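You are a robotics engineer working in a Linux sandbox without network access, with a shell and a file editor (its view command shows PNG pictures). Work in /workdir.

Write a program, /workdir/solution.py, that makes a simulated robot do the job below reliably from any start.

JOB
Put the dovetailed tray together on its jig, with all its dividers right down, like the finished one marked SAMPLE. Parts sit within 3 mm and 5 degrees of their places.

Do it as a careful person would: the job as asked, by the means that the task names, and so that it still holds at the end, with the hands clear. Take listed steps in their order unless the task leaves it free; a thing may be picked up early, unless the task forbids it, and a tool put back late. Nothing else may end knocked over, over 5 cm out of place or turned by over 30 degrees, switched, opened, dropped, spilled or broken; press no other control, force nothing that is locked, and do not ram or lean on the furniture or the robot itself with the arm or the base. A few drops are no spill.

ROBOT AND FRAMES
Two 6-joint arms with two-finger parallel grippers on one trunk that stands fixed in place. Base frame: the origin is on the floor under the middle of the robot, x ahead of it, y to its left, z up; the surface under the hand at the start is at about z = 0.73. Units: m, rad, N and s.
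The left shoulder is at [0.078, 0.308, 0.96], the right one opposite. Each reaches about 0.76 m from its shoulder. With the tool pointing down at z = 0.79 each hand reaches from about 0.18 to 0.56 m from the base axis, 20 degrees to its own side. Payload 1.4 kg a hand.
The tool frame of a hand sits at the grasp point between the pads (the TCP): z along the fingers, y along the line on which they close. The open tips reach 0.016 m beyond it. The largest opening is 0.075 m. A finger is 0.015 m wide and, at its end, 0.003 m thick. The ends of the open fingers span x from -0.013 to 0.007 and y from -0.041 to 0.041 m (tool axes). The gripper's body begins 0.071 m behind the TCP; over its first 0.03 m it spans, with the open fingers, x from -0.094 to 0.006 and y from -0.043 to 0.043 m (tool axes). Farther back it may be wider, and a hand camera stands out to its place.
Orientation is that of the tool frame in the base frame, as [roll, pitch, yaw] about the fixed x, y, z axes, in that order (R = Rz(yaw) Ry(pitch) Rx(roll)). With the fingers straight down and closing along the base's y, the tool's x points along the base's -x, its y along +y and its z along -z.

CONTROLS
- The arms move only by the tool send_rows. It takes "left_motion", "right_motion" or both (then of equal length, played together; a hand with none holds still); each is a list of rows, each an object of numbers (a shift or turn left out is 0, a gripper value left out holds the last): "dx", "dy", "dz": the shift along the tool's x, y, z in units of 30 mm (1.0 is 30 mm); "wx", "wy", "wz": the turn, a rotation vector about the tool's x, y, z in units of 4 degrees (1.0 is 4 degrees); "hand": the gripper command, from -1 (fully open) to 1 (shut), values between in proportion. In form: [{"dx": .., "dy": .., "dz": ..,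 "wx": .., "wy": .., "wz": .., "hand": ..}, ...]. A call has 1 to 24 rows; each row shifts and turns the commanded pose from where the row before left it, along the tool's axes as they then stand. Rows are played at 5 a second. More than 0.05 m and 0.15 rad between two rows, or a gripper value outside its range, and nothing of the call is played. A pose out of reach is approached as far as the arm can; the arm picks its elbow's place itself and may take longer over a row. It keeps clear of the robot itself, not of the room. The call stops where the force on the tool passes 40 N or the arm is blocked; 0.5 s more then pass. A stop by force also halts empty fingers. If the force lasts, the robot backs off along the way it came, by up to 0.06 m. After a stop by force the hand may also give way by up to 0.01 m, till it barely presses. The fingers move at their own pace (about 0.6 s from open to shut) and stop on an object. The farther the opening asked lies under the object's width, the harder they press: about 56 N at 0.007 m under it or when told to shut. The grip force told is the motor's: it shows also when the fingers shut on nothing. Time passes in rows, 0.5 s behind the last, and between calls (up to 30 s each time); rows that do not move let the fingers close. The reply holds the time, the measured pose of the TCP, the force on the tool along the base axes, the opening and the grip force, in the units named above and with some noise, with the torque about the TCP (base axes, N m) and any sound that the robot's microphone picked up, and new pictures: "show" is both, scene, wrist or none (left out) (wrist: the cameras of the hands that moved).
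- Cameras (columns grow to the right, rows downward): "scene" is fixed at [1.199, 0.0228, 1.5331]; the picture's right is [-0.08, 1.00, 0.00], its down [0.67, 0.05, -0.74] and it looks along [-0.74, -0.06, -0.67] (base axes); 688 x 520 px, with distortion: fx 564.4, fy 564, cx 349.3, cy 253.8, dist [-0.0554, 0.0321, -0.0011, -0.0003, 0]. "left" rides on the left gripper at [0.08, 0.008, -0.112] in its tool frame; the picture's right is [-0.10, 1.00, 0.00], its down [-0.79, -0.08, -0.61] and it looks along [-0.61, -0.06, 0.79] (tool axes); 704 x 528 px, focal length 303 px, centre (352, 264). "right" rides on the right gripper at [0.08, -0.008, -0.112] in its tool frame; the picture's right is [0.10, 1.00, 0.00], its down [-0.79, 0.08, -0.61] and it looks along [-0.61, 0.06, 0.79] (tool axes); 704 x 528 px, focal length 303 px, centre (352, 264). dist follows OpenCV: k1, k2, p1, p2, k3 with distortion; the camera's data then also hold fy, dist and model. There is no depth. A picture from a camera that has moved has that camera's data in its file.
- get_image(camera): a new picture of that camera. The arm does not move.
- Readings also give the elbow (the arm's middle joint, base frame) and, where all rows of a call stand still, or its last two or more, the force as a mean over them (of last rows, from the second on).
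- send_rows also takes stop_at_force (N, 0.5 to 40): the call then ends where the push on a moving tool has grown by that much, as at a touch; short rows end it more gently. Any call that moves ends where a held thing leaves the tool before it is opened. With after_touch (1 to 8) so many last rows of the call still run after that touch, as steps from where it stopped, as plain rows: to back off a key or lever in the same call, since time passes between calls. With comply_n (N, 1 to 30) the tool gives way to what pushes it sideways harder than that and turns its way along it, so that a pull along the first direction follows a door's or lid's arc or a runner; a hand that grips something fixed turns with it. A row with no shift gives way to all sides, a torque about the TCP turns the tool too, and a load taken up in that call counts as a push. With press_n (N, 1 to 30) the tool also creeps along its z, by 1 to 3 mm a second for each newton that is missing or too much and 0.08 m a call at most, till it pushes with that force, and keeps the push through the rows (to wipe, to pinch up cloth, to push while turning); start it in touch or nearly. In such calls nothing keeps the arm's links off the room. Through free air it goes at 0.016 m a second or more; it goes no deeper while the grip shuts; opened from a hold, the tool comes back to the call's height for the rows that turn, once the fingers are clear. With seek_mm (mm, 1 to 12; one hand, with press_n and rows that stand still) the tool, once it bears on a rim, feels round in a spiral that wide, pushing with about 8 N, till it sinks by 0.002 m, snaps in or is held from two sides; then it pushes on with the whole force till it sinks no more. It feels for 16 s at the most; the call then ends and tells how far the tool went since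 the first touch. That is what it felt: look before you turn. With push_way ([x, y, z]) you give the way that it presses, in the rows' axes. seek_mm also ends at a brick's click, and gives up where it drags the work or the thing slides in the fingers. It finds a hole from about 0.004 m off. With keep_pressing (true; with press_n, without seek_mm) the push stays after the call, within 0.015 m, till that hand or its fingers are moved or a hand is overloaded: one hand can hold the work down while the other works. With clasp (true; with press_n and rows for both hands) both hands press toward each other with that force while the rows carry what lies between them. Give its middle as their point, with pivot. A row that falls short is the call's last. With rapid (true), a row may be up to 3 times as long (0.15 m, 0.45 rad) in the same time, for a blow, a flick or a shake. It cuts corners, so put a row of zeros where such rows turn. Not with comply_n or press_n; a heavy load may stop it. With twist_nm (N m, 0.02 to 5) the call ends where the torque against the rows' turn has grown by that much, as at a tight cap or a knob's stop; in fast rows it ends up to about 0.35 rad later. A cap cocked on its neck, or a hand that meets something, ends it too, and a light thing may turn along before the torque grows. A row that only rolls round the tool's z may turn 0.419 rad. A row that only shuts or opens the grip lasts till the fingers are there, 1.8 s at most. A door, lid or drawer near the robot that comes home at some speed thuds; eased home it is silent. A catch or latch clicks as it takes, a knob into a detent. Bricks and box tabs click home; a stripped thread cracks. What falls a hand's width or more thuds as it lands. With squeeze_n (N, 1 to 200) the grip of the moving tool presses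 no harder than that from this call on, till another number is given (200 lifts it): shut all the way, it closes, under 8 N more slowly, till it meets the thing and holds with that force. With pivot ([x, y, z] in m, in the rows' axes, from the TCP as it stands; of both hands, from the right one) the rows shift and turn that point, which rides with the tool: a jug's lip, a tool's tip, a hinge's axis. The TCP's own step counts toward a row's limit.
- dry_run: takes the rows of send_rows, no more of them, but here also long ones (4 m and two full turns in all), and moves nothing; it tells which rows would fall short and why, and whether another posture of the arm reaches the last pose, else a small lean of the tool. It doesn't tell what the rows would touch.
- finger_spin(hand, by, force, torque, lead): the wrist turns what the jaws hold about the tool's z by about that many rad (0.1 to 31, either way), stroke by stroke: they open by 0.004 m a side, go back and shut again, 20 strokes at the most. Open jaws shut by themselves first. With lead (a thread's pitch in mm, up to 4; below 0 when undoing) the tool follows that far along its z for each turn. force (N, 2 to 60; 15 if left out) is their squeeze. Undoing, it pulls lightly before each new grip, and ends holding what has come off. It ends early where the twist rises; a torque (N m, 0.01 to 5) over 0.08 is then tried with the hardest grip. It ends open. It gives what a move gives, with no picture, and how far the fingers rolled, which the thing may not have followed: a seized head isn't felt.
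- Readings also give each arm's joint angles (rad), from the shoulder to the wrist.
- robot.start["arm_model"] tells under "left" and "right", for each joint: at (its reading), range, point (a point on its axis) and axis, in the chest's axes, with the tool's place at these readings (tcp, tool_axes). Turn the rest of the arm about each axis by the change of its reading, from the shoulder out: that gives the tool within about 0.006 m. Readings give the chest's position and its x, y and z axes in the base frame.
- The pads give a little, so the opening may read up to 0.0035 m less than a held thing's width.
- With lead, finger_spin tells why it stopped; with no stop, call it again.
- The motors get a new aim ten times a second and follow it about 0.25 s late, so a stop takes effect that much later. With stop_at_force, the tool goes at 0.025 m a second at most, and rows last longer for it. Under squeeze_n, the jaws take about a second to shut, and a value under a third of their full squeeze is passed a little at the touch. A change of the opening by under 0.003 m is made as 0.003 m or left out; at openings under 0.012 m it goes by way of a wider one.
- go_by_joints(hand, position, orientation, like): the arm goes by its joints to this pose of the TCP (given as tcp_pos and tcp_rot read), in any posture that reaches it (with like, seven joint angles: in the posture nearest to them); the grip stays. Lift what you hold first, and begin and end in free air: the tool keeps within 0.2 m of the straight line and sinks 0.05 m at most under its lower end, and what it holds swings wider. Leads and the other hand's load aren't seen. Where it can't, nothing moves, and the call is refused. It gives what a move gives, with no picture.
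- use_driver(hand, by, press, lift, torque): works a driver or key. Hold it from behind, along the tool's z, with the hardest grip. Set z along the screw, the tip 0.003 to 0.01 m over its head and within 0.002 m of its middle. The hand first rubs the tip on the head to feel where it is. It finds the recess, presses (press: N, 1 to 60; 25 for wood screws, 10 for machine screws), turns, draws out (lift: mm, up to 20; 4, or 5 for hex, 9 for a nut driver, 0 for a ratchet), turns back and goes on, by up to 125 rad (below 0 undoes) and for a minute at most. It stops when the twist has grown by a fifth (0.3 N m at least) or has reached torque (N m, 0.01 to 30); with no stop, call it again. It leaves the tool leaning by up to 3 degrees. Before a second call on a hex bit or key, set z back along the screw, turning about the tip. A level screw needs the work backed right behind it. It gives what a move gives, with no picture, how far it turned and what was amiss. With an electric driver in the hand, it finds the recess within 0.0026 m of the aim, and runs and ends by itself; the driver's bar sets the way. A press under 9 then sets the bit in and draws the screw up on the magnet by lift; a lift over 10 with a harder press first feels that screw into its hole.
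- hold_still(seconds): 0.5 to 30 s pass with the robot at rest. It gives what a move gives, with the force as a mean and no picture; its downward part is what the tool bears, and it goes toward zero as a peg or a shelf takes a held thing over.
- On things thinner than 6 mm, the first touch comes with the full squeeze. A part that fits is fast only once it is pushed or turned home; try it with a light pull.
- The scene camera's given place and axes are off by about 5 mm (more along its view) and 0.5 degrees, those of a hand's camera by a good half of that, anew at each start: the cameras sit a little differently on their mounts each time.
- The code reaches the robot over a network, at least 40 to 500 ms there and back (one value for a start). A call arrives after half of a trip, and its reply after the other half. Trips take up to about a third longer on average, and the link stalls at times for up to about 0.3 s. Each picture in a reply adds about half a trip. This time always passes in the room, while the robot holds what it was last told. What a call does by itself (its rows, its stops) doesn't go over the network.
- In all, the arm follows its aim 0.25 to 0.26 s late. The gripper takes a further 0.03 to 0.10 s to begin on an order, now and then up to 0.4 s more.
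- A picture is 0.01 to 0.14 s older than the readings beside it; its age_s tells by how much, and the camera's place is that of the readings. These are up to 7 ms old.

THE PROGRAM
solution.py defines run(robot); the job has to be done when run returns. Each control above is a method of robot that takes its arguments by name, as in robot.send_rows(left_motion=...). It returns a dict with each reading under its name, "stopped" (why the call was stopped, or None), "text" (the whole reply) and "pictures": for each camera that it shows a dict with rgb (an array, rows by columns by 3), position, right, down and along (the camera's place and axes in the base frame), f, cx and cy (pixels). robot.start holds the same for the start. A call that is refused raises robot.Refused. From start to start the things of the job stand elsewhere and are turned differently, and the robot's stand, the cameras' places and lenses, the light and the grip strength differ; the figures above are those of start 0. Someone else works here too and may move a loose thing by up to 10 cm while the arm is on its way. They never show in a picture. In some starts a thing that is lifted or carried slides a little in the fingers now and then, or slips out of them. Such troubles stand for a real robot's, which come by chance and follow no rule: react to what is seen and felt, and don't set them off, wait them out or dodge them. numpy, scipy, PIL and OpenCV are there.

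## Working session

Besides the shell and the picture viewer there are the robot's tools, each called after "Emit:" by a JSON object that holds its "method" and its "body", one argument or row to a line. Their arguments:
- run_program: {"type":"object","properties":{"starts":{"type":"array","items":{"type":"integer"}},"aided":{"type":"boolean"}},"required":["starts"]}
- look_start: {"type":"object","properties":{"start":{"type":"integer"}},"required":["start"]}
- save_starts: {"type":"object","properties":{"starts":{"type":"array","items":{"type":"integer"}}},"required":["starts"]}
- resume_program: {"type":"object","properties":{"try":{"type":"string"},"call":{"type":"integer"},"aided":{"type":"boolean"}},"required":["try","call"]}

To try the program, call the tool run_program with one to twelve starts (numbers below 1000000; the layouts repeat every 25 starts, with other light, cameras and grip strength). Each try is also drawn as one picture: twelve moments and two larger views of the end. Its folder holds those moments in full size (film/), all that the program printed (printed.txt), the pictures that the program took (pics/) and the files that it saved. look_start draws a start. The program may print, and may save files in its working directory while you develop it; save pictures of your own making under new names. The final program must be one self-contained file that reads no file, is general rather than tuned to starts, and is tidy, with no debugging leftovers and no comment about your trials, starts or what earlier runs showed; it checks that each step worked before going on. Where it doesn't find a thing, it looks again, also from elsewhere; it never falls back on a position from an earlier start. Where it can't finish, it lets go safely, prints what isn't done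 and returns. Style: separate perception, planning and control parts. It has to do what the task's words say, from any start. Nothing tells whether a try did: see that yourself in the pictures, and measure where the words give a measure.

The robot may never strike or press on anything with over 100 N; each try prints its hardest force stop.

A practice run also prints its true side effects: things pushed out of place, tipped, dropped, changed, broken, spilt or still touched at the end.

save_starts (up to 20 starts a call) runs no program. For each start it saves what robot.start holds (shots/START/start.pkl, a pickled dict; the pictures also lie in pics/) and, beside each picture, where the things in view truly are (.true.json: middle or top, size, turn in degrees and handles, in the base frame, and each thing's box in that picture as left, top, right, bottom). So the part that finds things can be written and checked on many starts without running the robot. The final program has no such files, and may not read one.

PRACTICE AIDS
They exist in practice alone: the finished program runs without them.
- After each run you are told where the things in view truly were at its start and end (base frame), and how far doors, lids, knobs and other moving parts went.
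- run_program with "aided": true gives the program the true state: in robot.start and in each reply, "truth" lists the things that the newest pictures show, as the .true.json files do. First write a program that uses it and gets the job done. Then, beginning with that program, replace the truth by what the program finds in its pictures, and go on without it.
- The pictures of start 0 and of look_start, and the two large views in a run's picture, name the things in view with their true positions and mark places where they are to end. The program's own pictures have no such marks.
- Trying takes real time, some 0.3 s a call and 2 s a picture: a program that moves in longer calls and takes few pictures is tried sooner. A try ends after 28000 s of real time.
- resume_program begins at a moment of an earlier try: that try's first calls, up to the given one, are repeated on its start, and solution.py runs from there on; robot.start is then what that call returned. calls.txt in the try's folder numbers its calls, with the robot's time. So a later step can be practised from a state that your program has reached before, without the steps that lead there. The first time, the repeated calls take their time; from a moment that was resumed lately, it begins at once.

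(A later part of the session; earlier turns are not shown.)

```bash
cd /workdir && cat src/e_world.py src/f_plan.py
```

```text
from d_kinematics import *


# ============================================================================
# Perception: what is where
# ============================================================================

TABLE_HEIGHT = 0.73
GOOD, FAIR = 0.7, 0.5  # shares of the predicted edges that a picture bears out

IN_RACK = spread((2, 0.5, 0.2), (2, 0.3, 0.5))
IN_SEAT = spread((0.3, 0.3, 0.1), (0.5, 0.1, 0.15))
IN_HAND = spread((5, 0.4, 5), (0.6, 4, 0.3))
UNSURE = spread((5, 5, 5), (5, 3, 4))


class Part(Frame):
    """A loose part, expected at `rest` within `play`."""

    def __init__(self, kind, local, parent):
        super().__init__(local, parent, kind.shape)
        self.kind, self.seat = kind, None
        self.rest, self.play = local, IN_RACK

    def leave(self, parent, play, local=None):
        self.attach(parent)
        self.local = self.rest = self.local if local is None else local
        self.play = play


class Hand:
    """The camera of a hand, and the tool and its solids as that camera sees them."""

    def __init__(self, start, name):
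        self.camera = Frame(camera_pose(start["pictures"][name]))
        self.tool = Frame(inverse(self.camera.local) @ read_tool(start, name), self.camera)
        self.nominal = self.tool.local
        self.fingers = [Frame(np.eye(4), self.tool, shape) for shape in FINGER_SHAPES]
        carriages = [Frame(np.eye(4), finger, shape) for finger, shape in zip(self.fingers, CARRIAGE_SHAPES)]
        self.solids = self.fingers + carriages + [Frame(np.eye(4), self.tool, PALM_SHAPE)]
        self.held = None
        self.sightings = 0

    def move(self, tool, opening):
        self.camera.local = tool @ inverse(self.tool.local)
        for finger, sign in zip(self.fingers, (1, -1)):
            finger.local = shift(y=sign * opening / 2)


def between_pads(local):
    """The pose nearest to a held part's that lies flat between the pads."""
    along = unit(local[:3, 0] * (1, 0, 1))
    through = np.array([0.0, math.copysign(1, local[1, 1]), 0.0])
    return pose(local[:3, 3] * (1, 0, 1), np.column_stack([along, through, np.cross(along, through)]))


class World:
    """The jig, its parts and the two hands, kept up to date from pictures."""

    def __init__(self, start):
        self.jig = Frame(shift(0.5, 0, TABLE_HEIGHT + BOARD_HEIGHT))
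        self.bottom = Frame(np.eye(4), self.jig, BOTTOM_SHAPE)
        self.fixtures = [Frame(np.eye(4), self.jig, shape) for shape in JIG_SHAPES] + [self.bottom]
        self.parts = [Part(kind, slot, self.jig) for kind, slot in SLOTS]
        self.hands = {name: Hand(start, name) for name in HANDS}
        self.scene_camera = Frame(camera_pose(start["pictures"]["scene"]))

    def resting(self):
        return self.fixtures + [part for part in self.parts if part.rides_on(self.jig)]

    def bodies(self):
        return self.fixtures + self.parts + [solid for hand in self.hands.values() for solid in hand.solids]

    def seated(self, name):
        return next((part for part in self.parts if part.seat and part.seat.name == name), None)

    def seat_pose(self, seat):
        """Where a seat is, given how the parts that form it stand."""
        if not seat.hosts:
            return self.bottom.world @ seat.spot
        mouths = []
        for name, sign in zip(seat.hosts, (-1, 1)):
            host = self.seated(name)
            mouth = apply(seat.spot, (sign * seat.kind.length / 2, 0, seat.kind.sink))
            mouths.append(apply(host.local @ inverse(host.seat.spot), mouth))
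        middle, along = (mouths[0] + mouths[1]) / 2, mouths[1] - mouths[0]
        return self.bottom.world @ shift(middle[0], middle[1], FLOOR) @ spin(z=math.atan2(along[1], along[0]))

    def find_jig(self, picture, camera, camera_spread):
        """Searches a picture for the jig; True if it is found."""
        view, guess, given = View(picture, camera), self.jig.local, camera.local
        things = self.resting()
        best = (FAIR, guess, given)
        for move in search(view, view.outline(things), guess, spread((150, 200, 15), (0, 0, 20)), tries=30000, keep=4):
            camera.local, self.jig.local = given, move @ guess
            level = shift(*self.jig.local[:2, 3], guess[2, 3]) @ spin(z=heading(self.jig.local))
            beliefs = {self.jig: (level, spread((50, 50, 1), (0.05, 0.05, 10))), camera: (given, camera_spread)}
            support = fit(view, things, beliefs, (8, 6, 4, 3, 2, 2)).support(*things)
            if support > best[0]:
                best = (support, self.jig.local, camera.local)
        _, self.jig.local, camera.local = best
        return best[0] > FAIR

    def learn_mount(self, name, picture):
        """Finds from the fingers' outline how the camera sits on its hand."""
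        hand = self.hands[name]
        view = View(picture, hand.camera)
        beliefs = {hand.tool: (hand.nominal, spread(3, 0.3))}
        evidence = fit(view, self.bodies(), beliefs, (14, 12, 10, 8, 6, 4, 3, 2, 2), only=hand.fingers)
        dev.seen(name, view, evidence, "mount")  #DEV
        return evidence.support(*hand.fingers) > GOOD

    def _beliefs(self, hand, expected_camera):
        beliefs = {part: (part.rest, part.play) for part in self.parts if part.rides_on(self.jig)}
        beliefs[self.bottom] = (np.eye(4), spread((0.5, 0.5, 0.05), (0.03, 0.03, 0.2)))
        beliefs[hand.camera] = (expected_camera, spread(10, 3))
        if hand.held:
            beliefs[hand.held] = (between_pads(hand.held.local), IN_HAND)
        return beliefs

    def _best_of(self, view, frame, moves, beliefs, judged, only=None):
        """Fits from each of the frame's candidate places and keeps the fit that the picture bears out best."""
        first, before, best = frame.world, {f: f.local for f in beliefs}, None
        for move in moves:
            for f, local in before.items():
                f.local = local
            frame.put(move @ first)
            evidence = fit(view, self.bodies(), {**beliefs, frame: (beliefs[frame][0] @ inverse(before[frame]) @ frame.local,
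                                                                    beliefs[frame][1])}, (7, 5, 3, 2), only)
            if best is None or evidence.merit(*judged) > best[0].merit(*judged):
                best = evidence, {f: f.local for f in beliefs}
        for f, local in best[1].items():
            f.local = local
        return best[0]

    def track(self, name, picture):
        """Updates the hand's true pose and the parts in view; None if the picture doesn't show the jig."""
        hand = self.hands[name]
        view, bodies, resting = View(picture, hand.camera), self.bodies(), self.resting()
        expected = hand.camera.local
        beliefs = self._beliefs(hand, expected)
        saved = {frame: frame.local for frame in beliefs}
        alone = {hand.camera: beliefs[hand.camera]}
        evidence = fit(view, bodies, alone, (8, 5, 3), resting)
        if evidence.support(*resting) < GOOD or hand.sightings < 2:
            fitted, hand.camera.local = hand.camera.local, expected
            wrist = hand.tool.world @ shift(-0.04, 0, -0.2)
            span = spread(12, 8) if hand.sightings < 2 else spread(8, 3)
            moves = [inverse(move) for move in search(view, view.outline(bodies, resting), wrist, span, tries=8000, keep=3)]
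            evidence = self._best_of(view, hand.camera, moves + [fitted @ inverse(expected)], alone, resting, resting)
        if evidence.support(*resting) < FAIR - 0.1 or evidence.amount(*resting) < 25:
            dev.seen(name, view, evidence, "lost")  #DEV
            for frame, local in saved.items():
                frame.local = local
            return None
        hand.sightings += 1
        if hand.held:
            self._track_held(view, hand)
        for part in self.parts:
            if part.play is UNSURE and part.rides_on(self.jig):
                self._refind(view, part, spread((8, 8, 8), (6, 4, 5)))
        evidence = fit(view, bodies, self._beliefs(hand, expected), (3, 2, 2))
        dev.seen(name, view, evidence, "")  #DEV
        return evidence

    def _track_held(self, view, hand):
        part, bodies = hand.held, self.bodies()
        before = part.local
        beliefs = {part: (between_pads(before), IN_HAND)}
        if fit(view, bodies, beliefs, (5, 3, 2), [part]).support(part) < GOOD:
            fitted, part.local = part.world, before
            moves = search(view, view.outline(bodies, [part]), hand.tool.world, spread((15, 1, 15), (0.5, 15, 0.5)), keep=4)
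            self._best_of(view, part, moves + [fitted @ inverse(part.world)], beliefs, [part], [part])

    def _refind(self, view, part, span):
        bodies, before = self.bodies(), part.local
        beliefs = {part: (before, UNSURE)}
        evidence = fit(view, bodies, beliefs, (6, 4, 3, 2), [part])
        if evidence.support(part) < GOOD:
            fitted, part.local = part.world, before
            moves = search(view, view.outline(bodies, [part]), part.world, span, keep=4)
            evidence = self._best_of(view, part, moves + [fitted @ inverse(part.world)], beliefs, [part], [part])
        if evidence.support(part) > FAIR:
            part.rest = part.local
        else:
            part.local = before
from e_world import *


# ============================================================================
# Planning: grasps, set-downs and routes
# ============================================================================

TRAVEL_HEIGHT = 82 * MM  # over the board, for the lowest point of a hand or its load
JAW_ROOM = 20 * MM       # how much wider than a part the fingers open round it

Grasp = namedtuple("Grasp", "tool cost")           # the tool's pose in the part's frame
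Stop = namedtuple("Stop", "pose lean short cost")  # a place for a part, its lean there, and how far above it is let go
Leg = namedtuple("Leg", "hand grasp start stop cost")


def grasps(kind):
    """Pinches on the two faces, along the top edge and tilted within the part's plane."""
    found = []
    for along in (0, -36, -44, 41, -76, -86):
        if abs(along) * MM > kind.length / 2 - 15 * MM:
            continue
        for facing, tilt, depth in itertools.product((0, math.pi), range(-14, 43, 7), (13, 9)):
            tool = spin(z=facing) @ shift(along * MM, 0, kind.height - depth * MM) @ spin(y=math.pi - tilt * DEG)
            overhang = (along * MM) ** 2 * kind.length * kind.thickness * 1e5
            cost = overhang + ((tilt - 14) / 30) ** 2 + (0.3 if depth < 13 else 0) + (0.5 if along > 0 else 0)
            cost += 1.5 if tilt > 35 else 0
            found.append(Grasp(tool @ shift(x=3 * MM), cost))
    return found


def arrival(stop):
    """The pose in which a part is let go at a stop."""
    return stop.pose @ shift(z=stop.short - 4 * MM) @ spin(x=stop.lean) @ shift(z=4 * MM)


def set_downs(kind):
    """Places where a part stands safely while it is gripped anew, each with a cost."""
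    places = []
    if kind is SIDE:  # across a near corner of the bottom, with the tenons hanging free
        for sign, degrees, flip in itertools.product((-1, 1), (35, 45, 55, 65), (0, 180)):
            c, s = math.cos(degrees * DEG), math.sin(degrees * DEG)
            places.append((spot(55 * c - 4 * s - 89, sign * (131 - 55 * s + 4 * c), 12, sign * degrees + flip), 0.0))
    if kind is END:  # on the bottom, or on the table before the jig
        for degrees in (60, 90, 120, -60, -90, -120):
            places += [(spot(-10, 0, 12, degrees), 0.0), (spot(-165, 0, -20, degrees), 0.5)]
    return places


def gripper_solids(tool, opening):
    solids = [(shape, tool @ shift(y=sign * opening / 2)) for shape, sign in zip(FINGER_SHAPES, (1, -1))]
    return solids + [(PALM_SHAPE, tool), (CAMERA_SHAPE, tool)]


def clearance(solids, obstacles, enough=8 * MM):
    """Least gap between solids, given as (shape, pose), and frames."""
    gap = enough
    for obstacle in obstacles:
        back = inverse(obstacle.world)
        for shape, place in solids:
            relative = back @ place
            gap = obstacle.shape.gap(apply(relative, shape.probes), gap)
            if gap > 0:
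                gap = shape.gap(apply(inverse(relative), obstacle.shape.probes), gap)
            if gap <= 0:
                return gap
    return gap


def lowest(solids):
    return min(apply(place, box(*np.column_stack([shape.low, shape.high]).ravel()))[:, 2].min()
               if shape.material != METAL else apply(place, shape.probes)[:, 2].min() for shape, place in solids)


class Planner:
    """Chooses which part goes to a seat, and by which hands and grasps."""

    def __init__(self, world, calibrations):
        self.world, self.calibrations = world, calibrations

    def strain(self, hand, tool, exact=False):
        """Cost of working at a pose and above it: it grows toward the end of the arm's reach."""
        calibration = self.calibrations[hand]
        kinematics, least = calibration.kinematics, 1.0
        for lift in (0.0, 0.06):
            q = kinematics.inverse(shift(z=lift) @ tool)
            if exact and q is not None:
                q = calibration.inverse(shift(z=lift) @ tool, q)
            least = min(least, kinematics.margin(q))
            if least < (0.06 if exact else 0.02):
                return math.inf
        return 40 * max(0.0, 0.28 - least) ** 2 / max(0.5, min(1.0, least / 0.15))

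    def _crowding(self, part, tool):
        others = [body for body in self.world.resting() if body is not part]
        gap = clearance(gripper_solids(tool, part.kind.thickness + JAW_ROOM), others)
        return math.inf if gap < 2 * MM else max(0.0, 5 - gap / MM) / 4

    def best_leg(self, part, start, stops, hands=HANDS, tries=12):
        """The cheapest way to carry a part from a pose to one of some stops in one grip, or None."""
        rough = []
        for hand, grasp in itertools.product(hands, grasps(part.kind)):
            cost = grasp.cost + self.strain(hand, start @ grasp.tool)
            if cost < math.inf:
                for stop in stops:
                    rough.append(Leg(hand, grasp, start, stop, cost + stop.cost + self.strain(hand, arrival(stop) @ grasp.tool)))
        best, checked = None, 0
        for leg in sorted(rough, key=lambda leg: leg.cost):
            if leg.cost == math.inf or checked >= tries or (best and leg.cost > best.cost + 0.5):
                break
            cost = leg.grasp.cost + leg.stop.cost
            for tool in (start @ leg.grasp.tool, arrival(leg.stop) @ leg.grasp.tool):
                cost += self.strain(leg.hand, tool, exact=True)
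                if cost < math.inf:
                    cost += self._crowding(part, tool)
            if cost < math.inf:
                checked += 1
                if not best or cost < best.cost:
                    best = leg._replace(cost=cost)
        return best

    def stops_at(self, seat):
        place = self.world.seat_pose(seat)
        if seat.kind is SIDE:
            toward_robot = -math.copysign(1, place[:2, 1] @ -place[:2, 3])
            return [Stop(place, toward_robot * degrees * DEG, 0.0, (degrees / 6) ** 2) for degrees in (0, 3, 6, 9, 12, 15)]
        return [Stop(place @ spin(z=flip), 0.0, short * MM, short / 20)
                for flip in ((0, math.pi) if seat.kind.reversible else (0,)) for short in (0, 8, 16)]

    def route(self, seat, parts):
        """The part for a seat and the legs that take it there, or None."""
        stops, routes = self.stops_at(seat), []
        for part in parts:
            leg = self.best_leg(part, part.world, stops)
            if leg:
                routes.append((leg.cost, part, [leg]))
        if min((route[0] for route in routes), default=math.inf) > 4:
            for local, cost in set_downs(seat.kind):
                place = self.world.bottom.world @ local
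                others = [body for body in self.world.resting() if body is not self.world.bottom and body not in parts]
                if clearance([(seat.kind.shape, place)], others) < 3.5 * MM:
                    continue
                second = self.best_leg(parts[0], place, stops, tries=4)
                for part in parts if second else ():
                    first = self.best_leg(part, part.world, [Stop(place, 0.0, 0.0, cost)], tries=4)
                    if first:
                        routes.append((3 + first.cost + second.cost, part, [first, second]))
        return min(routes, key=lambda route: route[0])[1:] if routes else None
```

```bash
cd /workdir && cat src/g_arm.py src/h_skills.py dev/devlog.py
```

```text
from f_plan import *


# ============================================================================
# Control: moving a soft arm whose joints stick
# ============================================================================

# How far a joint's aim has to lead it to keep it moving (rad), and how far it tends to miss when told to stop.
FRICTION = np.array([5.0, 28.0, 18.0, 12.0, 10.0, 9.0]) * 1e-3
SCATTER = np.array([1.8, 4.5, 6.0, 2.2, 2.0, 2.0]) * 1e-3
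OPEN = 0.075


class Interrupted(Exception):
    """A move ended before its last row."""


class Arm:
    """Drives one arm joint by joint, making up for friction with what it learns on the way."""

    def __init__(self, robot, name):
        self.robot, self.name = robot, name
        self.kinematics = Kinematics(robot.start, name)
        self.calibration = Calibration(self.kinematics)
        self.lead = np.array([-FRICTION, FRICTION])
        self._take(robot.start)
        self.aim = self.q

    def _take(self, reply):
        self.reply = reply
        self.q = self.kinematics.read(reply, self.name)
        self.opening = reply[self.name + "_grip_width"]

    @property
    def tool(self):
        return self.calibration.forward(self.q)

    @property
    def slack(self):
        """The lead at which the joints rest, pulled neither way."""
        return self.lead.mean(0)

    def jump(self, q):
        """Goes through free air by an absolute command, so that the rows start from a known aim again."""
        target = self.kinematics.forward(q)
        self._take(self.robot.go_by_joints(hand=self.name, position=target[:3, 3].tolist(),
                                           orientation=Rotation.from_matrix(target[:3, :3]).as_euler("xyz").tolist()))
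        self.aim = q

    def play(self, aims, opening=None, show=False):
        """Sends joint aims as rows."""
        rows, last = [], self.kinematics.forward(self.aim)
        for aim in aims:
            step = offset(last, self.kinematics.forward(aim))
            count = int(max(np.linalg.norm(step[:3]) / 0.045, np.linalg.norm(step[3:]) / 0.135)) + 1
            for q in np.linspace(self.aim, aim, count + 1)[1:]:
                target = self.kinematics.forward(q)
                step, last = offset(last, target) / spread(30, 4), target
                rows.append(dict(zip(("dx", "dy", "dz", "wx", "wy", "wz"), step.tolist())))
                if opening is not None:
                    rows[-1]["hand"] = float(np.clip(1 - 2 * opening / OPEN, -1, 1))
            self.aim = aim
        for first in range(0, len(rows), 24):
            pictures = "wrist" if show and first + 24 >= len(rows) else "none"
            self._take(self.robot.send_rows(**{self.name + "_motion": rows[first:first + 24]}, show=pictures))
            dev.log("play", self.name, self.aim.copy(), self.q.copy(), {k: v for k, v in self.reply.items() if k != "pictures"})  #DEV
            if self.reply["stopped"]:
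                dev.say("STOPPED", first, len(rows), self.reply["text"])  #DEV
                self.jump(self.q + self.slack)
                raise Interrupted(self.reply["stopped"])

    def picture(self):
        reply = self.robot.get_image(camera=self.name)
        if self.name + "_joint angles" in reply:
            self._take(reply)
        return reply["pictures"][self.name]

    def grip(self, opening):
        self.play([self.aim] * 4, opening)

    def _learn(self, way, share=1.0):
        """Takes the lag that is left as the lead that each driven joint needs."""
        for joint in np.flatnonzero(way):
            side = int(way[joint] > 0)
            lag = self.aim[joint] - self.q[joint]
            lag = np.clip(lag, *sorted((-0.6 * way[joint] * FRICTION[joint], 2.6 * way[joint] * FRICTION[joint])))
            self.lead[side, joint] += share * (lag - self.lead[side, joint])

    def _leads(self, way):
        return np.where(way > 0, self.lead[1], np.where(way < 0, self.lead[0], self.slack))

    def follow(self, path, opening=None, free=True):
        """Moves along a list of joint angles, one row each. A move that may touch something teaches nothing."""
        start, aims = self.q, []
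        way, anchor = np.zeros(6), self.q.copy()
        for i, q in enumerate(path):
            ahead = path[min(i + 1, len(path) - 1)]
            moving = np.abs(ahead - anchor) > 0.6 * SCATTER
            way = np.where(moving, np.sign(ahead - anchor), way)
            anchor = np.where(moving, q, anchor)
            aims.append(q + self._leads(way))
        self.play(aims + aims[-1:], opening)
        if free:
            self._learn(way * (np.abs(self.q - start) > 2 * SCATTER), 0.6)
        dev.say(f"  follow {self.name} n={len(path)} miss {dev.mr(self.q - path[-1])} F {self.reply[self.name + '_wrist_force']}")  #DEV

    def step(self, change):
        """Moves some joints by small angles and lets the others rest."""
        way, before = np.sign(change), self.q
        self.play([self.q + change + self._leads(way)] * 2)
        self._learn(way)
        stuck = (way != 0) & (np.abs(self.q - before) < 0.0006)
        for joint in np.flatnonzero(stuck):
            self.lead[int(way[joint] > 0), joint] += way[joint] * max(0.0, 0.7 * SCATTER[joint] - abs(change[joint]))
        dev.say(f"    step {dev.vec(change, [1000] * 6)} got {dev.vec(self.q - before, [1000] * 6)} lead {dev.mr(self.lead[0])} {dev.mr(self.lead[1])}")  #DEV

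    def relax(self):
        self.play([self.q + self.slack])

    def line_to(self, goal, pace=8 * MM):
        """Joint angles along the straight line to given ones."""
        a, b = self.kinematics.forward(self.q), self.kinematics.forward(goal)
        gap = offset(a, b)
        count = int(max(np.linalg.norm(gap[:3]), 0.2 * np.linalg.norm(gap[3:])) / pace) + 1
        path = [self.kinematics.inverse(blend(a, b, (i + 1) / count)) for i in range(count - 1)]
        return [q for q in path if q is not None] + [goal]

    def arc_to(self, goal, solids, height):
        """Joint angles that ease to given ones, raised at the shoulder where the tool's solids would pass too low."""
        span = np.abs(goal - self.q) * (16, 16, 12, 12, 12, 11)
        count = int(span.max()) + 2
        path = []
        for share in (1 - np.cos(np.linspace(0, math.pi, count + 1)[1:-1])) / 4 + np.linspace(0, 1, count + 1)[1:-1] / 2:
            q = self.q + share * (goal - self.q)
            tool = self.calibration.forward(q)
            lacking = height - lowest([(shape, tool @ place) for shape, place in solids])
            q[SHOULDER] += max(0.0, lacking) / self.kinematics.jacobian(q)[2, SHOULDER]
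            path.append(q)
        return path + [goal]


def cheapest_step(effect, error):
    """Joint changes that best undo an error. Both are given in tolerances; each joint that moves adds its scatter."""
    noise = ((effect * SCATTER) ** 2).sum(0)
    best = (math.inf, np.zeros(6))
    for size in range(1, 7):
        for joints in map(list, itertools.combinations(range(6), size)):
            part = effect[:, joints]
            change = np.linalg.solve(part.T @ part + np.eye(size) / 0.05 ** 2, -part.T @ error)
            cost = ((error + part @ change) ** 2).sum() + 0.35 * noise[joints].sum() + (change ** 2).sum() / 0.05 ** 2
            if cost < best[0]:
                best = (cost, np.zeros(6))
                best[1][joints] = change
    return best[1]
from g_arm import *


# ============================================================================
# Control: the steps of the job
# ============================================================================

HOVER = 6 * MM


class Failed(Exception):
    """A step didn't work."""


class Assembler:
    def __init__(self, robot):
        self.robot = robot
        self.world = World(robot.start)
        self.arms = {name: Arm(robot, name) for name in HANDS}
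        self.planner = Planner(self.world, {name: arm.calibration for name, arm in self.arms.items()})
        self.parked = dict.fromkeys(HANDS, False)

    # ---- seeing -------------------------------------------------------------

    def update_hands(self):
        for name, arm in self.arms.items():
            self.world.hands[name].move(arm.tool, arm.opening)

    def look(self, arm):
        """Takes a picture with an arm's camera and learns from it where the hand and the parts are."""
        picture, hand = arm.picture(), self.world.hands[arm.name]
        self.update_hands()
        before = arm.tool  #DEV
        evidence = self.world.track(arm.name, picture)
        if evidence:
            arm.calibration.add(arm.q, hand.tool.world)
            held = f" held {evidence.support(hand.held):.2f}/{evidence.amount(hand.held):.0f} {dev.vec(offset(self.picked, hand.held.local))} off {dev.vec(offset(between_pads(hand.held.local), hand.held.local))}" if hand.held else ""  #DEV
            dev.say(f"  pic {dev.N} t={arm.reply['clock']:.0f} {evidence.support(*self.world.resting()):.2f}/{evidence.amount(*self.world.resting()):.0f} surprise {dev.vec(offset(before, hand.tool.world))}{held}")  #DEV
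            dev.log("look", arm.name, arm.q.copy(), hand.tool.world, dev.N)  #DEV
        return evidence

    # ---- free moves ---------------------------------------------------------

    def load(self, arm):
        """The solids of a hand and of what it holds, in the tool's frame."""
        held = self.world.hands[arm.name].held
        return gripper_solids(np.eye(4), arm.opening) + ([(held.shape, held.local)] if held else [])

    def raised(self, arm, tool):
        """The pose straight above one at which the hand and its load clear everything on the jig."""
        low = lowest([(shape, tool @ place) for shape, place in self.load(arm)])
        return shift(z=max(0.0, self.world.jig.world[2, 3] + TRAVEL_HEIGHT - low)) @ tool

    def joints_for(self, arm, tool):
        near = arm.kinematics.inverse(tool)
        q = arm.calibration.inverse(tool, arm.q if near is None else near)
        if arm.kinematics.margin(q) < 0:
            raise Failed("a pose is out of reach")
        return q

    def slide(self, arm, tool, pace=8 * MM, free=True):
        arm.follow(arm.line_to(self.joints_for(arm, tool), pace), free=free)

    def travel(self, arm, tool, opening=None):
        for other in self.arms.values():
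            if other is not arm:
                self.park(other)
        self.parked[arm.name] = False
        self._swing(arm, self.joints_for(arm, tool), opening)

    def _swing(self, arm, goal, opening=None):
        height = self.world.jig.world[2, 3] + TRAVEL_HEIGHT
        arm.follow(arm.arc_to(goal, self.load(arm), height), opening)

    def home(self, arm):
        return arm.kinematics.inverse(shift(0.3, 0.42 if arm.name == "left" else -0.42, 0.9) @ spin(y=math.pi))

    def park(self, arm):
        if not self.parked[arm.name]:
            self._swing(arm, self.home(arm))
            self.parked[arm.name] = True

    # ---- fine moves ---------------------------------------------------------

    def steer(self, arm, error_of, rounds=8):
        """Steps the joints until an error, a function of the tool's pose given in tolerances, is within one."""
        for _ in range(rounds):
            tool = arm.tool
            error = error_of(tool)
            dev.say(f"    err {dev.vec(error, [1] * 9)}")  #DEV
            if np.abs(error).max() < 0.8:
                return
            columns = arm.kinematics.jacobian(arm.q).T * 1e-3
            effect = np.array([error_of(pose(tool[:3, 3] + c[:3], turn(c[3:]) @ tool[:3, :3])) - error for c in columns]).T / 1e-3
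            arm.step(cheapest_step(effect, error))

    def align(self, arm, error_of, looks=6):
        """Steers and looks by turns; True once a picture shows the error within its tolerances."""
        for _ in range(looks):
            if self.look(arm) and np.abs(error_of(arm.tool)).max() < 1:
                dev.say(f"    aligned {dev.vec(error_of(arm.tool), [1] * 9)}")  #DEV
                return True
            self.steer(arm, error_of)
        return False

    # ---- steps --------------------------------------------------------------

    def prepare(self):
        for arm in self.arms.values():
            arm.jump(self.home(arm))
            self.parked[arm.name] = True
        if not self.world.find_jig(self.robot.get_image(camera="scene")["pictures"]["scene"], self.world.scene_camera, spread(5, 0.5)):
            raise Failed("the jig isn't to be seen")
        dev.say("jig", self.world.jig.local[:3, 3], heading(self.world.jig.local))  #DEV
        for arm in self.arms.values():
            hand = self.world.hands[arm.name]
            self._swing(arm, arm.kinematics.inverse(shift(0.27, 0.3 if arm.name == "left" else -0.3, 0.84) @ spin(y=math.pi + 10 * DEG)), 0.04)
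            picture = arm.picture()
            self.update_hands()
            self.world.learn_mount(arm.name, picture)
            dev.say("mount", arm.name, dev.vec(offset(hand.nominal, hand.tool.local)))  #DEV
            side = 1 if arm.name == "left" else -1
            for y, yaw, tilt in ((0.2, -20, 20), (0.1, 30, 10)):
                place = self.world.jig.world @ shift(-0.08, side * y, 0.13)
                self.travel(arm, pose(place[:3, 3]) @ spin(z=side * yaw * DEG) @ spin(y=math.pi - tilt * DEG))
                self.look(arm)
            self.park(arm)

    def pick(self, arm, part, grasp):
        hand = self.world.hands[arm.name]
        opening = part.kind.thickness + JAW_ROOM
        self.travel(arm, self.raised(arm, part.world @ grasp.tool), opening)
        self.look(arm)
        self.slide(arm, shift(z=32 * MM) @ part.world @ grasp.tool)

        def error_at(lift, tolerance):
            def error_of(tool):
                upright = pose(part.world[:3, 3]) @ spin(z=heading(part.world)) if part.world[2, 2] > 0.99 else part.world
                goal = shift(z=lift) @ upright @ grasp.tool
                return offset(goal @ inverse(spin(y=0)) , tool) / tolerance
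            return error_of

        self.align(arm, error_at(32 * MM, spread((4, 3, 5), (2, 3, 2))), 3)
        self.slide(arm, part.world @ grasp.tool)
        self.align(arm, error_at(0.0, spread((2, 1.5, 2), (1.5, 2, 1.2))), 4)
        part.attach(hand.tool)
        arm.play([arm.q + arm.slack] * 5, 0.0)
        dev.say(f"  gripped {arm.opening * 1000:.1f} {arm.reply[arm.name + '_finger_force']}")  #DEV
        part.local = between_pads(part.local)
        self.picked = part.local  #DEV
        hand.held = part
        self.look(arm)
        self.slide(arm, self.raised(arm, arm.tool), free=False)
        self.look(arm)

    def place(self, arm, part, stop, sink, precise):
        hand = self.world.hands[arm.name]

        def goal(lift):
            return shift(z=lift) @ arrival(stop()._replace(short=0.0))

        self.travel(arm, self.raised(arm, goal(sink) @ inverse(part.local)))
        self.look(arm)
        self.slide(arm, goal(sink + HOVER + 3 * MM) @ inverse(part.local))
        reach = part.kind.length / 2

        def error_of(tool):
            mouth, held = goal(sink), tool @ part.local
            _, points, axes = arm.kinematics.chain(arm.q)
            height = held[2, 3] - mouth[2, 3]
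            swing = -height / np.cross(axes[SHOULDER], held[:3, 3] - points[SHOULDER])[2]
            landed = pose(points[SHOULDER]) @ spin(*axes[SHOULDER] * swing) @ pose(-points[SHOULDER]) @ held
            miss = offset(mouth, landed)
            return np.r_[miss[0] / 0.8, (miss[1] - miss[5] * reach) / 0.6, (miss[1] + miss[5] * reach) / 0.6,
                         miss[4] * reach / 1.5, (height - HOVER) / 3.5, miss[3] / DEG / 1500] / MM / precise

        for attempt in range(4):
            self.align(arm, error_of)
            lever = arm.kinematics.jacobian(arm.q, (arm.tool @ part.local)[:3, 3])[2, SHOULDER]
            drop = (arm.tool @ part.local)[2, 3] - goal(sink)[2, 3] + 8 * MM
            path = [arm.q - np.eye(6)[SHOULDER] * drop / lever * share for share in np.linspace(0, 1, 6)[1:]]
            arm.follow(path, free=False)
            self.look(arm)
            miss = offset(goal(sink), part.world)
            dev.say(f"  landed {dev.vec(miss)}")  #DEV
            if sink == 0 or miss[2] + abs(miss[4]) * reach < -2.5 * MM:
                break
            self.slide(arm, goal(sink + HOVER) @ inverse(part.local), free=False)
        else:
            raise Failed("it doesn't go in")
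        for attempt in range(4):
            miss = offset(goal(stop().short), part.world)
            if miss[2] < 1.0 * MM:
                break
            self.slide(arm, goal(stop().short - (2 + 6 * attempt) * MM) @ inverse(part.local), 5 * MM, free=False)
            self.look(arm)
            dev.say(f"  sunk {dev.vec(offset(goal(0), part.world))}")  #DEV
        arm.play([arm.q + arm.slack] * 2)
        arm.grip(part.kind.thickness + JAW_ROOM * 0.7)
        hand.held = None
        part.leave(self.world.bottom, UNSURE)
        self.look(arm)
        dev.say(f"  released {dev.vec(offset(stop().pose, part.world))}")  #DEV
        self.slide(arm, self.raised(arm, arm.tool))
        self.look(arm)
        dev.say(f"  left {dev.vec(offset(stop().pose, part.world))}")  #DEV

    def fill(self, seat):
        route = self.planner.route(seat, [part for part in self.world.parts if part.kind is seat.kind and not part.seat])
        if not route:
            raise Failed("no route")
        part, legs = route
        for leg in legs:
            arm = self.arms[leg.hand]
            dev.say(f"== {seat.name} {leg.hand} cost {leg.cost:.1f} grasp {dev.vec(offset(np.eye(4), leg.grasp.tool))} lean {leg.stop.lean / DEG:.0f} short {leg.stop.short}")  #DEV
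            self.pick(arm, part, leg.grasp)
            if leg is legs[-1]:
                flip = spin(z=0 if (inverse(leg.stop.pose) @ self.world.seat_pose(seat))[0, 0] > 0 else math.pi)
                self.place(arm, part, lambda: leg.stop._replace(pose=self.world.seat_pose(seat) @ flip), seat.kind.sink, 1)
                if np.abs(offset(seat.spot @ flip, part.local) / spread(1.5, 2)).max() > 1:
                    raise Failed("not seated")
                part.leave(self.world.bottom, IN_SEAT, seat.spot)
                part.seat = seat
            else:
                self.place(arm, part, lambda: leg.stop, 0.0, 2.5)


def run(robot):
    dev.start(robot)  #DEV
    job = Assembler(robot)
    try:
        job.prepare()
        for seat in SEATS:
            job.fill(seat)
            print(seat.name, "done")
        for arm in job.arms.values():
            job.park(arm)
    finally:
        dev.end()  #DEV
import pickle,os,time,numpy as np
ON=False;N=0;LOG=[];SAVE=True;robot=None;T0=time.time()
def start(r):
    global ON,robot
    ON=True;robot=r;os.makedirs('dbg',exist_ok=True)
def say(*a):
    if ON:
        with open('dev.txt','a') as f: print(*a,file=f)
def vec(v,k=(1000,1000,1000,57.3,57.3,57.3)): return '['+' '.join(f'{x*y:.1f}' for x,y in zip(v,k))+']'
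def mr(v): return '['+' '.join(f'{x*1000:.0f}' for x in v)+']'
def log(*a):
    if ON: LOG.append(a)
def seen(name,view,ev,tag):
    global N
    if not ON: return
    import cv2
    from show import draw
    N+=1
    cv2.imwrite(f'dbg/{N:03d}.jpg',draw(view,ev,2)[...,::-1],[1,85])
    if tag: say(f'  pic {N} {name} {tag} {ev.support(*ev.outline.bodies):.2f}')
def end():
    if ON: pickle.dump(LOG,open('log.pkl','wb'))
```

View /workdir/start0/pics/000_scene.png

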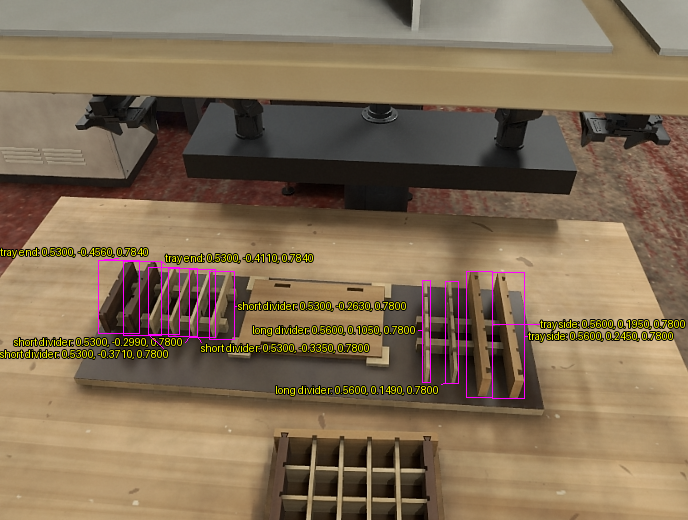

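```bash
cd /workdir && cat solution.py && wc runs/007_start3/dev.txt && cut -c1-210 runs/007_start3/dev.txt | head -150
```

```text
import sys; sys.path.insert(0,'/workdir/src')
from g_arm import *
import pickle
def run(robot):
    rng=np.random.default_rng(0);out=[]
    a=Arm(robot,'right');k=a.kinematics
    for q0 in ([0.4,0.95,0.745,1.042,1.009,-1.096],[0.3,0.7,1.3,0.9,1.5,0.3]):
        q0=np.array(q0);a.jump(q0)
        for i in range(14): a.play([q0+FRICTION*(-1)**i*1.6*(1-i/14)]*1)
        base=a.q.copy()
        def rec(tag,aim,n=3):
            a.play([aim]*n);out.append((tag,aim.copy(),a.q.copy(),{x:y for x,y in a.reply.items() if x!='pictures'}))
        for i in range(4): rec('same',base)
        for j in range(6):
            for s in (.2,.4,.2,0,-.2,-.4,-.2,0): rec(f'j{j}',base+np.eye(6)[j]*FRICTION*s)
        for i in range(30):
            rec('rand',base+rng.uniform(-.4,.4,6)*FRICTION)
            if i%3==0: rec('back',base)
    pickle.dump((robot.start,out),open('log.pkl','wb'))
  236  3781 17853 runs/007_start3/dev.txt
jig [0.48177731 0.00386017 0.75015796] 0.0030716350463624036
  follow left n=8 miss [2 9 6 6 -4 -7] F [-0.1, 0.4, 3.6]
  pic 1 left mount 0.95
mount left [2.5 2.0 7.8 -0.2 0.0 0.0]
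  follow left n=6 miss [-2 -9 -8 7 2 -1] F [-0.3, -0.1, -3.2]
  pic 2 t=9 0.91/1391 surprise [-1.0 0.6 4.4 -1.9 -0.4 -0.1]
  follow left n=13 miss [1 -3 8 0 1 -3] F [-8.4, 5.3, -0.9]
  pic 3 t=14 0.86/875 surprise [0.3 0.9 0.3 0.1 -0.3 -0.1]
  follow left n=17 miss [8 -6 -1 8 5 14] F [6.4, 1.2, 0.9]
  follow right n=8 miss [-5 20 8 -1 -0 -5] F [0.1, -1.2, 2.6]
  pic 4 right mount 0.95
mount right [-2.9 -0.9 7.4 -0.2 -0.0 0.0]
  follow right n=6 miss [6 -7 -10 11 1 2] F [0.2, -0.6, -3.2]
  pic 5 t=25 0.79/1478 surprise [2.2 -6.1 8.1 1.9 2.7 -0.4]
  follow right n=13 miss [-4 -5 5 -3 -6 -4] F [-7.1, -5.1, -0.5]
  pic 6 t=30 0.84/964 surprise [-0.9 -0.7 -3.0 0.1 -0.5 -0.0]
  follow right n=17 miss [2 -6 7 3 3 4] F [4.6, -1.4, -0.2]
== far side left cost 0.0 grasp [-2.9 0.0 34.3 0.0 166.0 0.0] lean 0 short 0.0
  follow left n=10 miss [2 -8 10 -7 -0 2] F [-10.3, 0.1, 0.3]
  pic 7 t=41 0.93/1135 surprise [0.0 -0.9 -0.2 0.2 0.0 -0.1]
  follow left n=3 miss [-11 4 9 -4 1 -15] F [0.5, -1.1, 3.0]
  pic 8 t=43 0.93/1209 surprise [-0.3 -3.1 -0.3 0.2 -0.1 0.3]
    aligned [0.8 0.8 0.6 0.1 0.1 0.3]
  follow left n=4 miss [0 1 3 -0 4 1] F [0.1, 0.8, 3.1]
  pic 9 t=46 0.90/1166 surprise [-0.0 2.6 0.0 0.0 0.0 -0.3]
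    err [0.9 2.0 0.5 -0.2 0.1 -0.3]
    step [6.5 -3.0 0.0 -4.0 0.0 0.0] got [1.9 -1.7 -1.6 -1.8 -3.0 0.4] lead [-3 -20 -24 -15 -12 -8] [8 26 8 7 7 13]
    err [0.2 1.0 0.1 -0.0 -0.1 -0.2]
    step [3.5 0.0 0.0 0.0 0.0 0.0] got [6.4 0.2 0.3 -0.1 0.1 -0.5] lead [-3 -20 -24 -15 -12 -8] [5 26 8 7 7 13]
    err [0.3 -0.8 0.1 0.0 -0.1 0.1]
    step [-2.8 0.0 0.0 -1.5 0.0 0.0] got [-4.7 -0.0 -0.3 -0.0 -0.1 0.3] lead [-1 -20 -24 -17 -12 -8] [5 26 8 7 7 13]
    err [0.2 0.6 0.1 -0.0 -0.1 -0.1]
  pic 10 t=50 0.90/1186 surprise [0.7 -1.6 0.5 -0.1 0.2 0.3]
    aligned [0.5 -0.4 0.4 -0.1 0.0 0.1]
  gripped 13.4 58.1
  pic 11 t=52 0.90/1074 surprise [-0.1 1.1 0.3 -0.0 -0.0 -0.2] held 0.86/113 [-0.1 -0.0 0.0 0.1 -0.1 0.1] off [0.0 -0.0 0.0 0.1 0.0 0.1]
  follow left n=11 miss [1 20 -8 -2 0 2] F [-0.8, -0.1, -4.9]
  pic 12 t=56 0.93/930 surprise [1.1 0.3 1.0 -0.0 0.1 0.1] held 0.86/115 [-1.1 0.0 0.6 0.1 0.4 0.0] off [0.0 0.0 0.0 0.1 0.0 0.0]
  follow left n=13 miss [0 5 11 -10 -5 -7] F [8.9, -4.1, -1.3]
  pic 13 t=60 0.85/726 surprise [-0.2 0.0 1.3 -0.0 0.0 -0.0] held 0.84/74 [-1.3 -0.0 0.8 0.0 0.5 0.0] off [0.0 -0.0 0.0 0.0 0.0 0.0]
  follow left n=8 miss [-0 22 -24 6 -6 7] F [0.1, 1.1, 2.3]
  pic 14 t=63 0.84/698 surprise [-1.0 -0.2 -1.1 0.1 -0.1 0.1] held 0.83/82 [0.0 0.0 -0.1 -0.0 -0.1 0.1] off [0.0 0.0 0.0 -0.0 -0.0 0.1]
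    err [0.8 -1.7 -0.5 0.1 0.0 0.1]
    step [0.0 0.0 0.0 6.4 -2.7 -7.0] got [-0.3 -0.7 2.1 7.4 -3.1 -2.8] lead [-1 -24 -24 -21 -11 -12] [5 13 15 12 10 12]
    err [-0.1 0.0 0.8 0.3 0.0 0.2]
  pic 15 t=64 0.84/691 surprise [0.8 1.1 0.4 -0.2 0.1 0.1] held 0.84/85 [0.1 -0.0 -0.1 -0.0 -0.1 0.1] off [0.0 -0.0 0.0 -0.0 -0.0 0.1]
    err [-0.4 0.7 1.4 0.4 -0.1 0.3]
    step [0.0 0.0 0.0 -7.0 0.0 -4.2] got [0.3 -0.3 -0.1 -8.9 -0.3 -6.6] lead [-1 -24 -24 -19 -11 -10] [5 13 15 12 10 12]
    err [0.1 -0.1 -0.5 0.2 -0.0 0.2]
  pic 16 t=66 0.85/695 surprise [-0.1 -0.3 0.2 0.0 -0.0 -0.1] held 0.84/83 [0.0 0.0 -0.1 -0.0 -0.1 0.1] off [0.0 0.0 0.0 -0.0 -0.0 0.1]
    aligned [0.2 -0.5 -0.5 0.2 -0.1 0.2]
  follow left n=5 miss [-1 -18 -0 -1 -0 2] F [-7.1, 3.6, 3.5]
  pic 17 t=68 0.85/696 surprise [-0.3 -0.5 -0.8 0.2 -0.1 0.1] held 0.84/86 [0.1 -0.0 -0.1 -0.0 -0.2 0.1] off [0.0 -0.0 0.0 -0.0 -0.0 0.1]
  landed [0.9 -1.5 0.3 0.5 0.3 -0.0]
  pic 18 t=72 0.86/797 surprise [0.4 -0.0 0.6 -0.1 0.1 0.0]
  released [1.2 -2.1 -0.4 -1.0 -0.4 0.1]
  follow left n=7 miss [0 11 -17 2 0 -1] F [1.8, -0.4, -4.6]
  pic 19 t=75 0.86/869 surprise [0.2 0.3 0.6 -0.1 0.0 -0.1]
  left [1.0 -0.9 -0.7 0.4 -0.3 0.0]
== far side right cost 1.2 grasp [-38.5 0.0 33.3 0.0 145.0 0.0] lean -3 short 0.0
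  follow left n=18 miss [8 -4 1 -5 0 8] F [6.2, 1.3, 0.9]
  follow right n=22 miss [6 -10 11 -2 -0 4] F [-5.6, -8.4, 1.0]
  pic 20 t=86 0.85/741 surprise [-1.2 -0.1 -0.9 -0.3 0.2 -0.2]
  follow right n=3 miss [-2 -1 8 -9 -2 1] F [-1.2, -0.1, 2.7]
  pic 21 t=88 0.85/729 surprise [-0.4 2.8 -0.1 -0.3 -0.1 -0.2]
    aligned [0.1 0.9 0.1 -0.3 -0.1 0.0]
  follow right n=4 miss [1 3 -3 2 -3 -5] F [0.0, 1.4, 3.8]
  pic 22 t=90 0.76/721 surprise [-0.6 0.4 0.4 0.1 0.1 0.0]
    aligned [-0.0 0.5 0.4 0.0 -0.0 -0.3]
  gripped 13.4 57.8
  pic 23 t=92 0.75/582 surprise [0.8 -1.4 0.7 0.2 0.1 0.0] held 0.74/135 [-0.0 0.0 -0.0 -0.3 0.0 -0.2] off [0.0 0.0 0.0 -0.3 0.0 -0.2]
  follow right n=10 miss [-2 14 1 8 -0 -0] F [-1.3, -0.4, -5.8]
  pic 24 t=96 0.85/573 surprise [1.1 0.6 -0.1 -0.1 0.1 -0.2] held 0.78/137 [-0.0 -0.0 -0.0 -0.2 0.0 -0.2] off [0.0 -0.0 0.0 -0.2 0.0 -0.2]
  follow right n=16 miss [-2 23 -32 23 14 5] F [-14.4, -4.3, -2.9]
  pic 25 t=100 0.93/401 surprise [-4.0 4.3 0.4 -0.3 0.3 -0.1] held 0.92/150 [-0.1 -0.0 -0.1 -0.2 0.2 -0.2] off [0.0 -0.0 0.0 -0.2 0.0 -0.2]
  follow right n=8 miss [2 11 -9 14 9 -3] F [2.2, 2.0, 0.4]
  pic 26 t=103 0.94/328 surprise [-0.6 -1.3 0.7 -0.2 0.0 0.0] held 0.72/146 [-0.1 0.1 -0.1 -0.1 0.2 -0.1] off [0.0 0.1 0.0 -0.1 0.0 -0.1]
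    err [-1.4 4.2 5.9 1.4 -0.5 0.8]
    step [0.0 0.0 0.0 -14.7 0.0 4.9] got [0.6 -1.0 1.0 -2.6 0.3 3.2] lead [-6 -20 -3 -31 -24 -11] [4 3 12 1 16 13]
    err [-0.9 4.4 5.2 1.3 -0.4 0.8]
    step [0.0 0.0 0.0 -13.4 0.0 2.1] got [-0.2 0.2 -1.4 -7.5 0.1 1.8] lead [-6 -20 -3 -31 -24 -11] [4 3 12 1 16 14]
    err [-0.0 1.4 1.6 1.1 -0.2 0.6]
    step [0.0 0.0 0.0 -4.2 0.0 0.0] got [0.4 -0.1 0.1 0.1 -0.0 0.2] lead [-6 -20 -3 -31 -24 -11] [4 3 12 1 16 14]
    err [0.2 1.7 1.9 1.1 -0.2 0.6]
    step [0.0 0.0 0.0 -4.7 0.0 0.0] got [-0.1 0.1 -0.1 -0.1 0.0 -0.0] lead [-6 -20 -3 -31 -24 -11] [4 3 12 1 16 14]
    err [0.2 1.6 1.8 1.1 -0.2 0.6]
    step [0.0 0.0 0.0 -4.5 0.0 0.0] got [0.3 -0.1 -0.0 -0.0 -0.6 -0.2] lead [-6 -20 -3 -31 -24 -11] [4 3 12 1 16 14]
    err [0.4 1.7 2.1 1.1 -0.2 0.6]
    step [0.0 0.0 0.0 -3.7 2.6 0.0] got [1.4 0.9 -3.2 -8.6 17.4 0.1] lead [-6 -20 -3 -26 -24 -11] [4 3 12 1 1 14]
    err [-0.9 -4.8 -5.7 1.9 -0.3 -0.1]
    step [-5.9 0.0 0.0 6.7 -26.6 0.0] got [-7.4 -1.0 1.1 11.4 -26.9 -0.3] lead [-4 -20 -3 -26 -24 -11] [4 3 12 -4 1 14]
    err [-1.4 1.8 0.9 0.5 0.2 0.8]
    step [0.0 0.0 0.0 -5.6 -3.5 -1.8] got [1.1 0.2 0.4 -1.7 -2.2 -1.7] lead [-4 -20 -3 -30 -25 -11] [4 3 12 -4 1 14]
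  pic 27 t=113 0.92/310 surprise [0.8 -0.3 -0.0 0.0 0.0 0.1] held 0.72/145 [-0.1 -0.0 -0.2 -0.1 0.2 -0.1] off [0.0 -0.0 0.0 -0.1 0.0 -0.1]
    err [-1.3 1.2 0.3 0.3 0.1 0.8]
    step [0.0 0.0 0.0 -4.3 -3.9 -1.7] got [-0.6 -0.4 -0.1 -4.6 -5.7 -2.8] lead [-4 -20 -3 -30 -23 -10] [4 3 12 -4 1 14]
    err [0.0 -0.3 -0.0 -0.2 0.4 0.7]
  pic 28 t=114 0.93/295 surprise [-0.2 0.1 0.4 -0.0 -0.0 -0.1] held 0.73/143 [-0.1 0.0 -0.1 -0.1 0.1 -0.1] off [0.0 0.0 0.0 -0.1 0.0 -0.1]
    aligned [0.6 -0.6 0.8 -0.2 0.4 0.7]
  follow right n=5 miss [0 -10 3 -3 1 -3] F [-8.6, -2.8, 1.1]
  pic 29 t=117 0.93/326 surprise [-0.7 -0.5 -0.9 0.1 -0.1 0.0] held 0.65/145 [-0.2 -0.0 -0.1 -0.1 0.2 -0.1] off [0.0 -0.0 0.0 -0.1 0.0 -0.1]
  landed [0.4 0.4 -2.1 1.0 -0.1 0.3]
  follow right n=2 miss [2 33 -17 -4 -7 -0] F [14.3, 4.6, -3.0]
  pic 30 t=119 0.95/339 surprise [3.2 -0.3 0.4 -0.0 0.1 0.3] held 0.60/145 [0.1 0.0 -0.1 -0.1 0.1 -0.1] off [0.0 0.0 0.0 -0.1 0.0 -0.1]
    err [1.6 -3.6 -3.4 -0.6 -3.9 0.1]
    step [0.0 -25.9 0.0 9.6 2.1 0.0] got [0.1 -0.8 1.4 0.2 -0.1 -1.1] lead [-4 -45 -3 -30 -23 -10] [4 3 12 5 4 14]
    err [1.6 -3.3 -2.6 -0.6 -3.9 0.1]
    step [0.0 -25.9 0.0 8.4 2.8 0.0] got [-0.6 -12.6 -14.0 32.7 1.7 0.3] lead [-4 -58 -3 -30 -23 -10] [4 3 12 -7 5 14]
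    err [-1.4 4.1 4.4 0.3 -1.3 0.9]
    step [0.0 -6.7 0.0 -12.2 0.0 0.0] got [-0.1 -15.9 -3.5 -0.3 -1.3 1.2] lead [-4 -49 -3 -31 -23 -10] [4 3 12 -7 5 14]
    err [-0.7 3.4 3.5 0.1 1.5 0.9]
    step [0.0 10.5 0.0 -8.9 0.0 0.0] got [0.1 3.1 1.9 -18.7 -0.6 -0.3] lead [-4 -49 -3 -21 -23 -10] [4 10 12 -7 5 14]
    err [1.4 -2.9 -2.7 -0.4 1.2 0.4]
    step [0.0 5.7 0.0 9.3 2.0 0.0] got [-1.1 13.5 -1.8 17.4 0.8 -1.8] lead [-4 -49 -3 -21 -23 -10] [4 3 12 -7 6 14]
    err [-1.3 2.1 2.5 0.1 -1.1 0.8]
    step [0.0 -5.9 0.0 -7.0 0.0 0.0] got [0.2 -9.8 -5.1 1.5 -0.8 1.6] lead [-4 -45 -3 -30 -23 -10] [4 3 12 -7 6 14]
    err [-0.6 1.7 1.7 0.0 0.9 0.8]
    step [0.0 6.0 0.0 -4.5 0.0 0.0] got [-0.2 3.0 22.8 -26.0 0.1 -0.1] lead [-4 -45 -3 -8 -23 -10] [4 6 12 -7 6 14]
    err [-0.2 -0.9 -1.1 -0.4 -1.2 0.4]
    step [0.0 -7.3 0.0 0.0 -2.6 0.0] got [-0.2 -13.9 3.1 1.8 -0.0 -0.7] lead [-4 -39 -3 -8 -26 -10] [4 6 12 -7 6 14]
  pic 31 t=129 0.91/296 surprise [-0.3 0.4 0.6 -0.1 0.0 -0.0] held 0.76/143 [-0.2 -0.0 -0.0 -0.0 0.1 -0.1] off [0.0 -0.0 0.0 -0.0 0.0 -0.1]
    err [-0.6 0.4 1.1 -0.2 0.6 0.5]
    step [0.0 4.0 0.0 -2.4 0.0 2.2] got [-0.7 2.9 3.8 -1.2 0.4 7.1] lead [-4 -39 -3 -10 -26 -10] [4 7 12 -7 6 9]
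    err [-1.4 2.3 0.4 -0.2 -0.2 0.7]
    step [0.0 0.0 0.0 -5.2 -3.3 -4.9] got [0.6 -1.6 2.0 -0.3 -2.2 -0.9] lead [-4 -39 -3 -14 -26 -14] [4 7 12 -7 6 9]
    err [-0.7 3.2 2.1 -0.3 -0.1 0.7]
    step [0.0 0.0 0.0 -6.7 0.0 -3.9] got [-1.0 -0.1 -0.1 -0.2 0.5 -7.4] lead [-4 -39 -3 -21 -26 -10] [4 7 12 -7 6 9]
    err [-1.4 1.1 2.0 -0.3 -0.0 0.5]
    step [0.0 0.0 0.0 -6.3 -2.3 3.3] got [-0.2 0.2 -1.7 -6.8 -1.2 3.2] lead [-4 -39 -3 -20 -26 -10] [4 7 12 -7 6 9]
    err [-0.3 -1.1 -1.3 -0.6 0.2 0.4]
    step [0.0 0.0 0.0 3.1 0.0 0.0] got [-1.0 -0.1 1.6 3.4 0.0 -0.2] lead [-4 -39 -3 -20 -26 -10] [4 7 12 -7 6 9]
    err [-1.4 0.3 -0.2 -0.4 0.1 0.5]
    step [0.0 0.0 0.0 -2.8 -4.2 0.0] got [2.1 -0.2 -0.2 0.1 -0.7 1.5] lead [-4 -39 -3 -23 -26 -10] [4 7 12 -7 6 9]
    err [0.0 1.4 1.3 -0.5 0.1 0.6]
    step [0.0 0.0 0.0 -2.6 2.0 0.0] got [-0.7 -0.4 1.5 0.0 1.8 -1.8] lead [-4 -39 -3 -26 -26 -10] [4 7 12 -7 6 9]
    err [-0.9 1.0 1.1 -0.4 -0.0 0.5]
    step [0.0 0.0 0.0 -3.1 0.0 0.0] got [-0.9 0.5 5.9 -12.7 -0.3 0.5] lead [-4 -39 -3 -16 -26 -10] [4 7 12 -7 6 9]
  pic 32 t=138 0.92/292 surprise [-1.6 -0.1 -0.2 0.0 -0.1 -0.1] held 0.73/148 [-0.2 -0.0 -0.1 -0.1 0.2 -0.1] off [0.0 -0.0 0.0 -0.1 0.0 -0.1]
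    err [0.7 -1.9 -1.6 -0.6 -0.0 0.2]
    step [0.0 0.0 0.0 4.9 0.0 0.0] got [-0.4 1.3 -2.0 0.5 -0.0 -0.1] lead [-4 -39 -3 -16 -26 -10] [4 7 12 -3 6 9]
    err [0.6 -2.5 -2.3 -0.6 -0.1 0.2]
    step [0.0 0.0 0.0 6.6 0.0 0.0] got [0.9 -0.5 1.2 12.2 -0.1 0.1] lead [-4 -39 -3 -16 -26 -10] [4 7 12 -7 6 9]
    err [-0.4 2.7 3.2 -0.3 -0.3 0.6]
    step [0.0 0.0 0.0 -6.9 2.3 0.0] got [-0.3 0.3 0.1 0.2 2.0 -0.4] lead [-4 -39 -3 -23 -26 -10] [4 7 12 -7 6 9]
    err [-1.0 2.3 2.6 -0.2 -0.4 0.5]
    step [0.0 0.0 0.0 -7.0 0.0 0.0] got [-0.1 -0.6 1.6 -1.8 -0.0 0.1] lead [-4 -39 -3 -28 -26 -10] [4 7 12 -7 6 9]
    err [-1.0 2.2 2.4 -0.2 -0.5 0.5]
    step [0.0 0.0 0.0 -6.5 0.0 0.0] got [0.4 -1.0 2.0 -0.7 0.1 0.0] lead [-4 -39 -3 -31 -26 -10] [4 7 12 -7 6 9]
    err [-0.9 2.7 3.1 -0.2 -0.5 0.5]
    step [0.0 0.0 0.0 -8.1 0.0 0.0] got [0.7 0.9 -13.3 -0.1 -0.2 0.2] lead [-4 -39 -3 -31 -26 -10] [4 7 12 -7 6 9]
```

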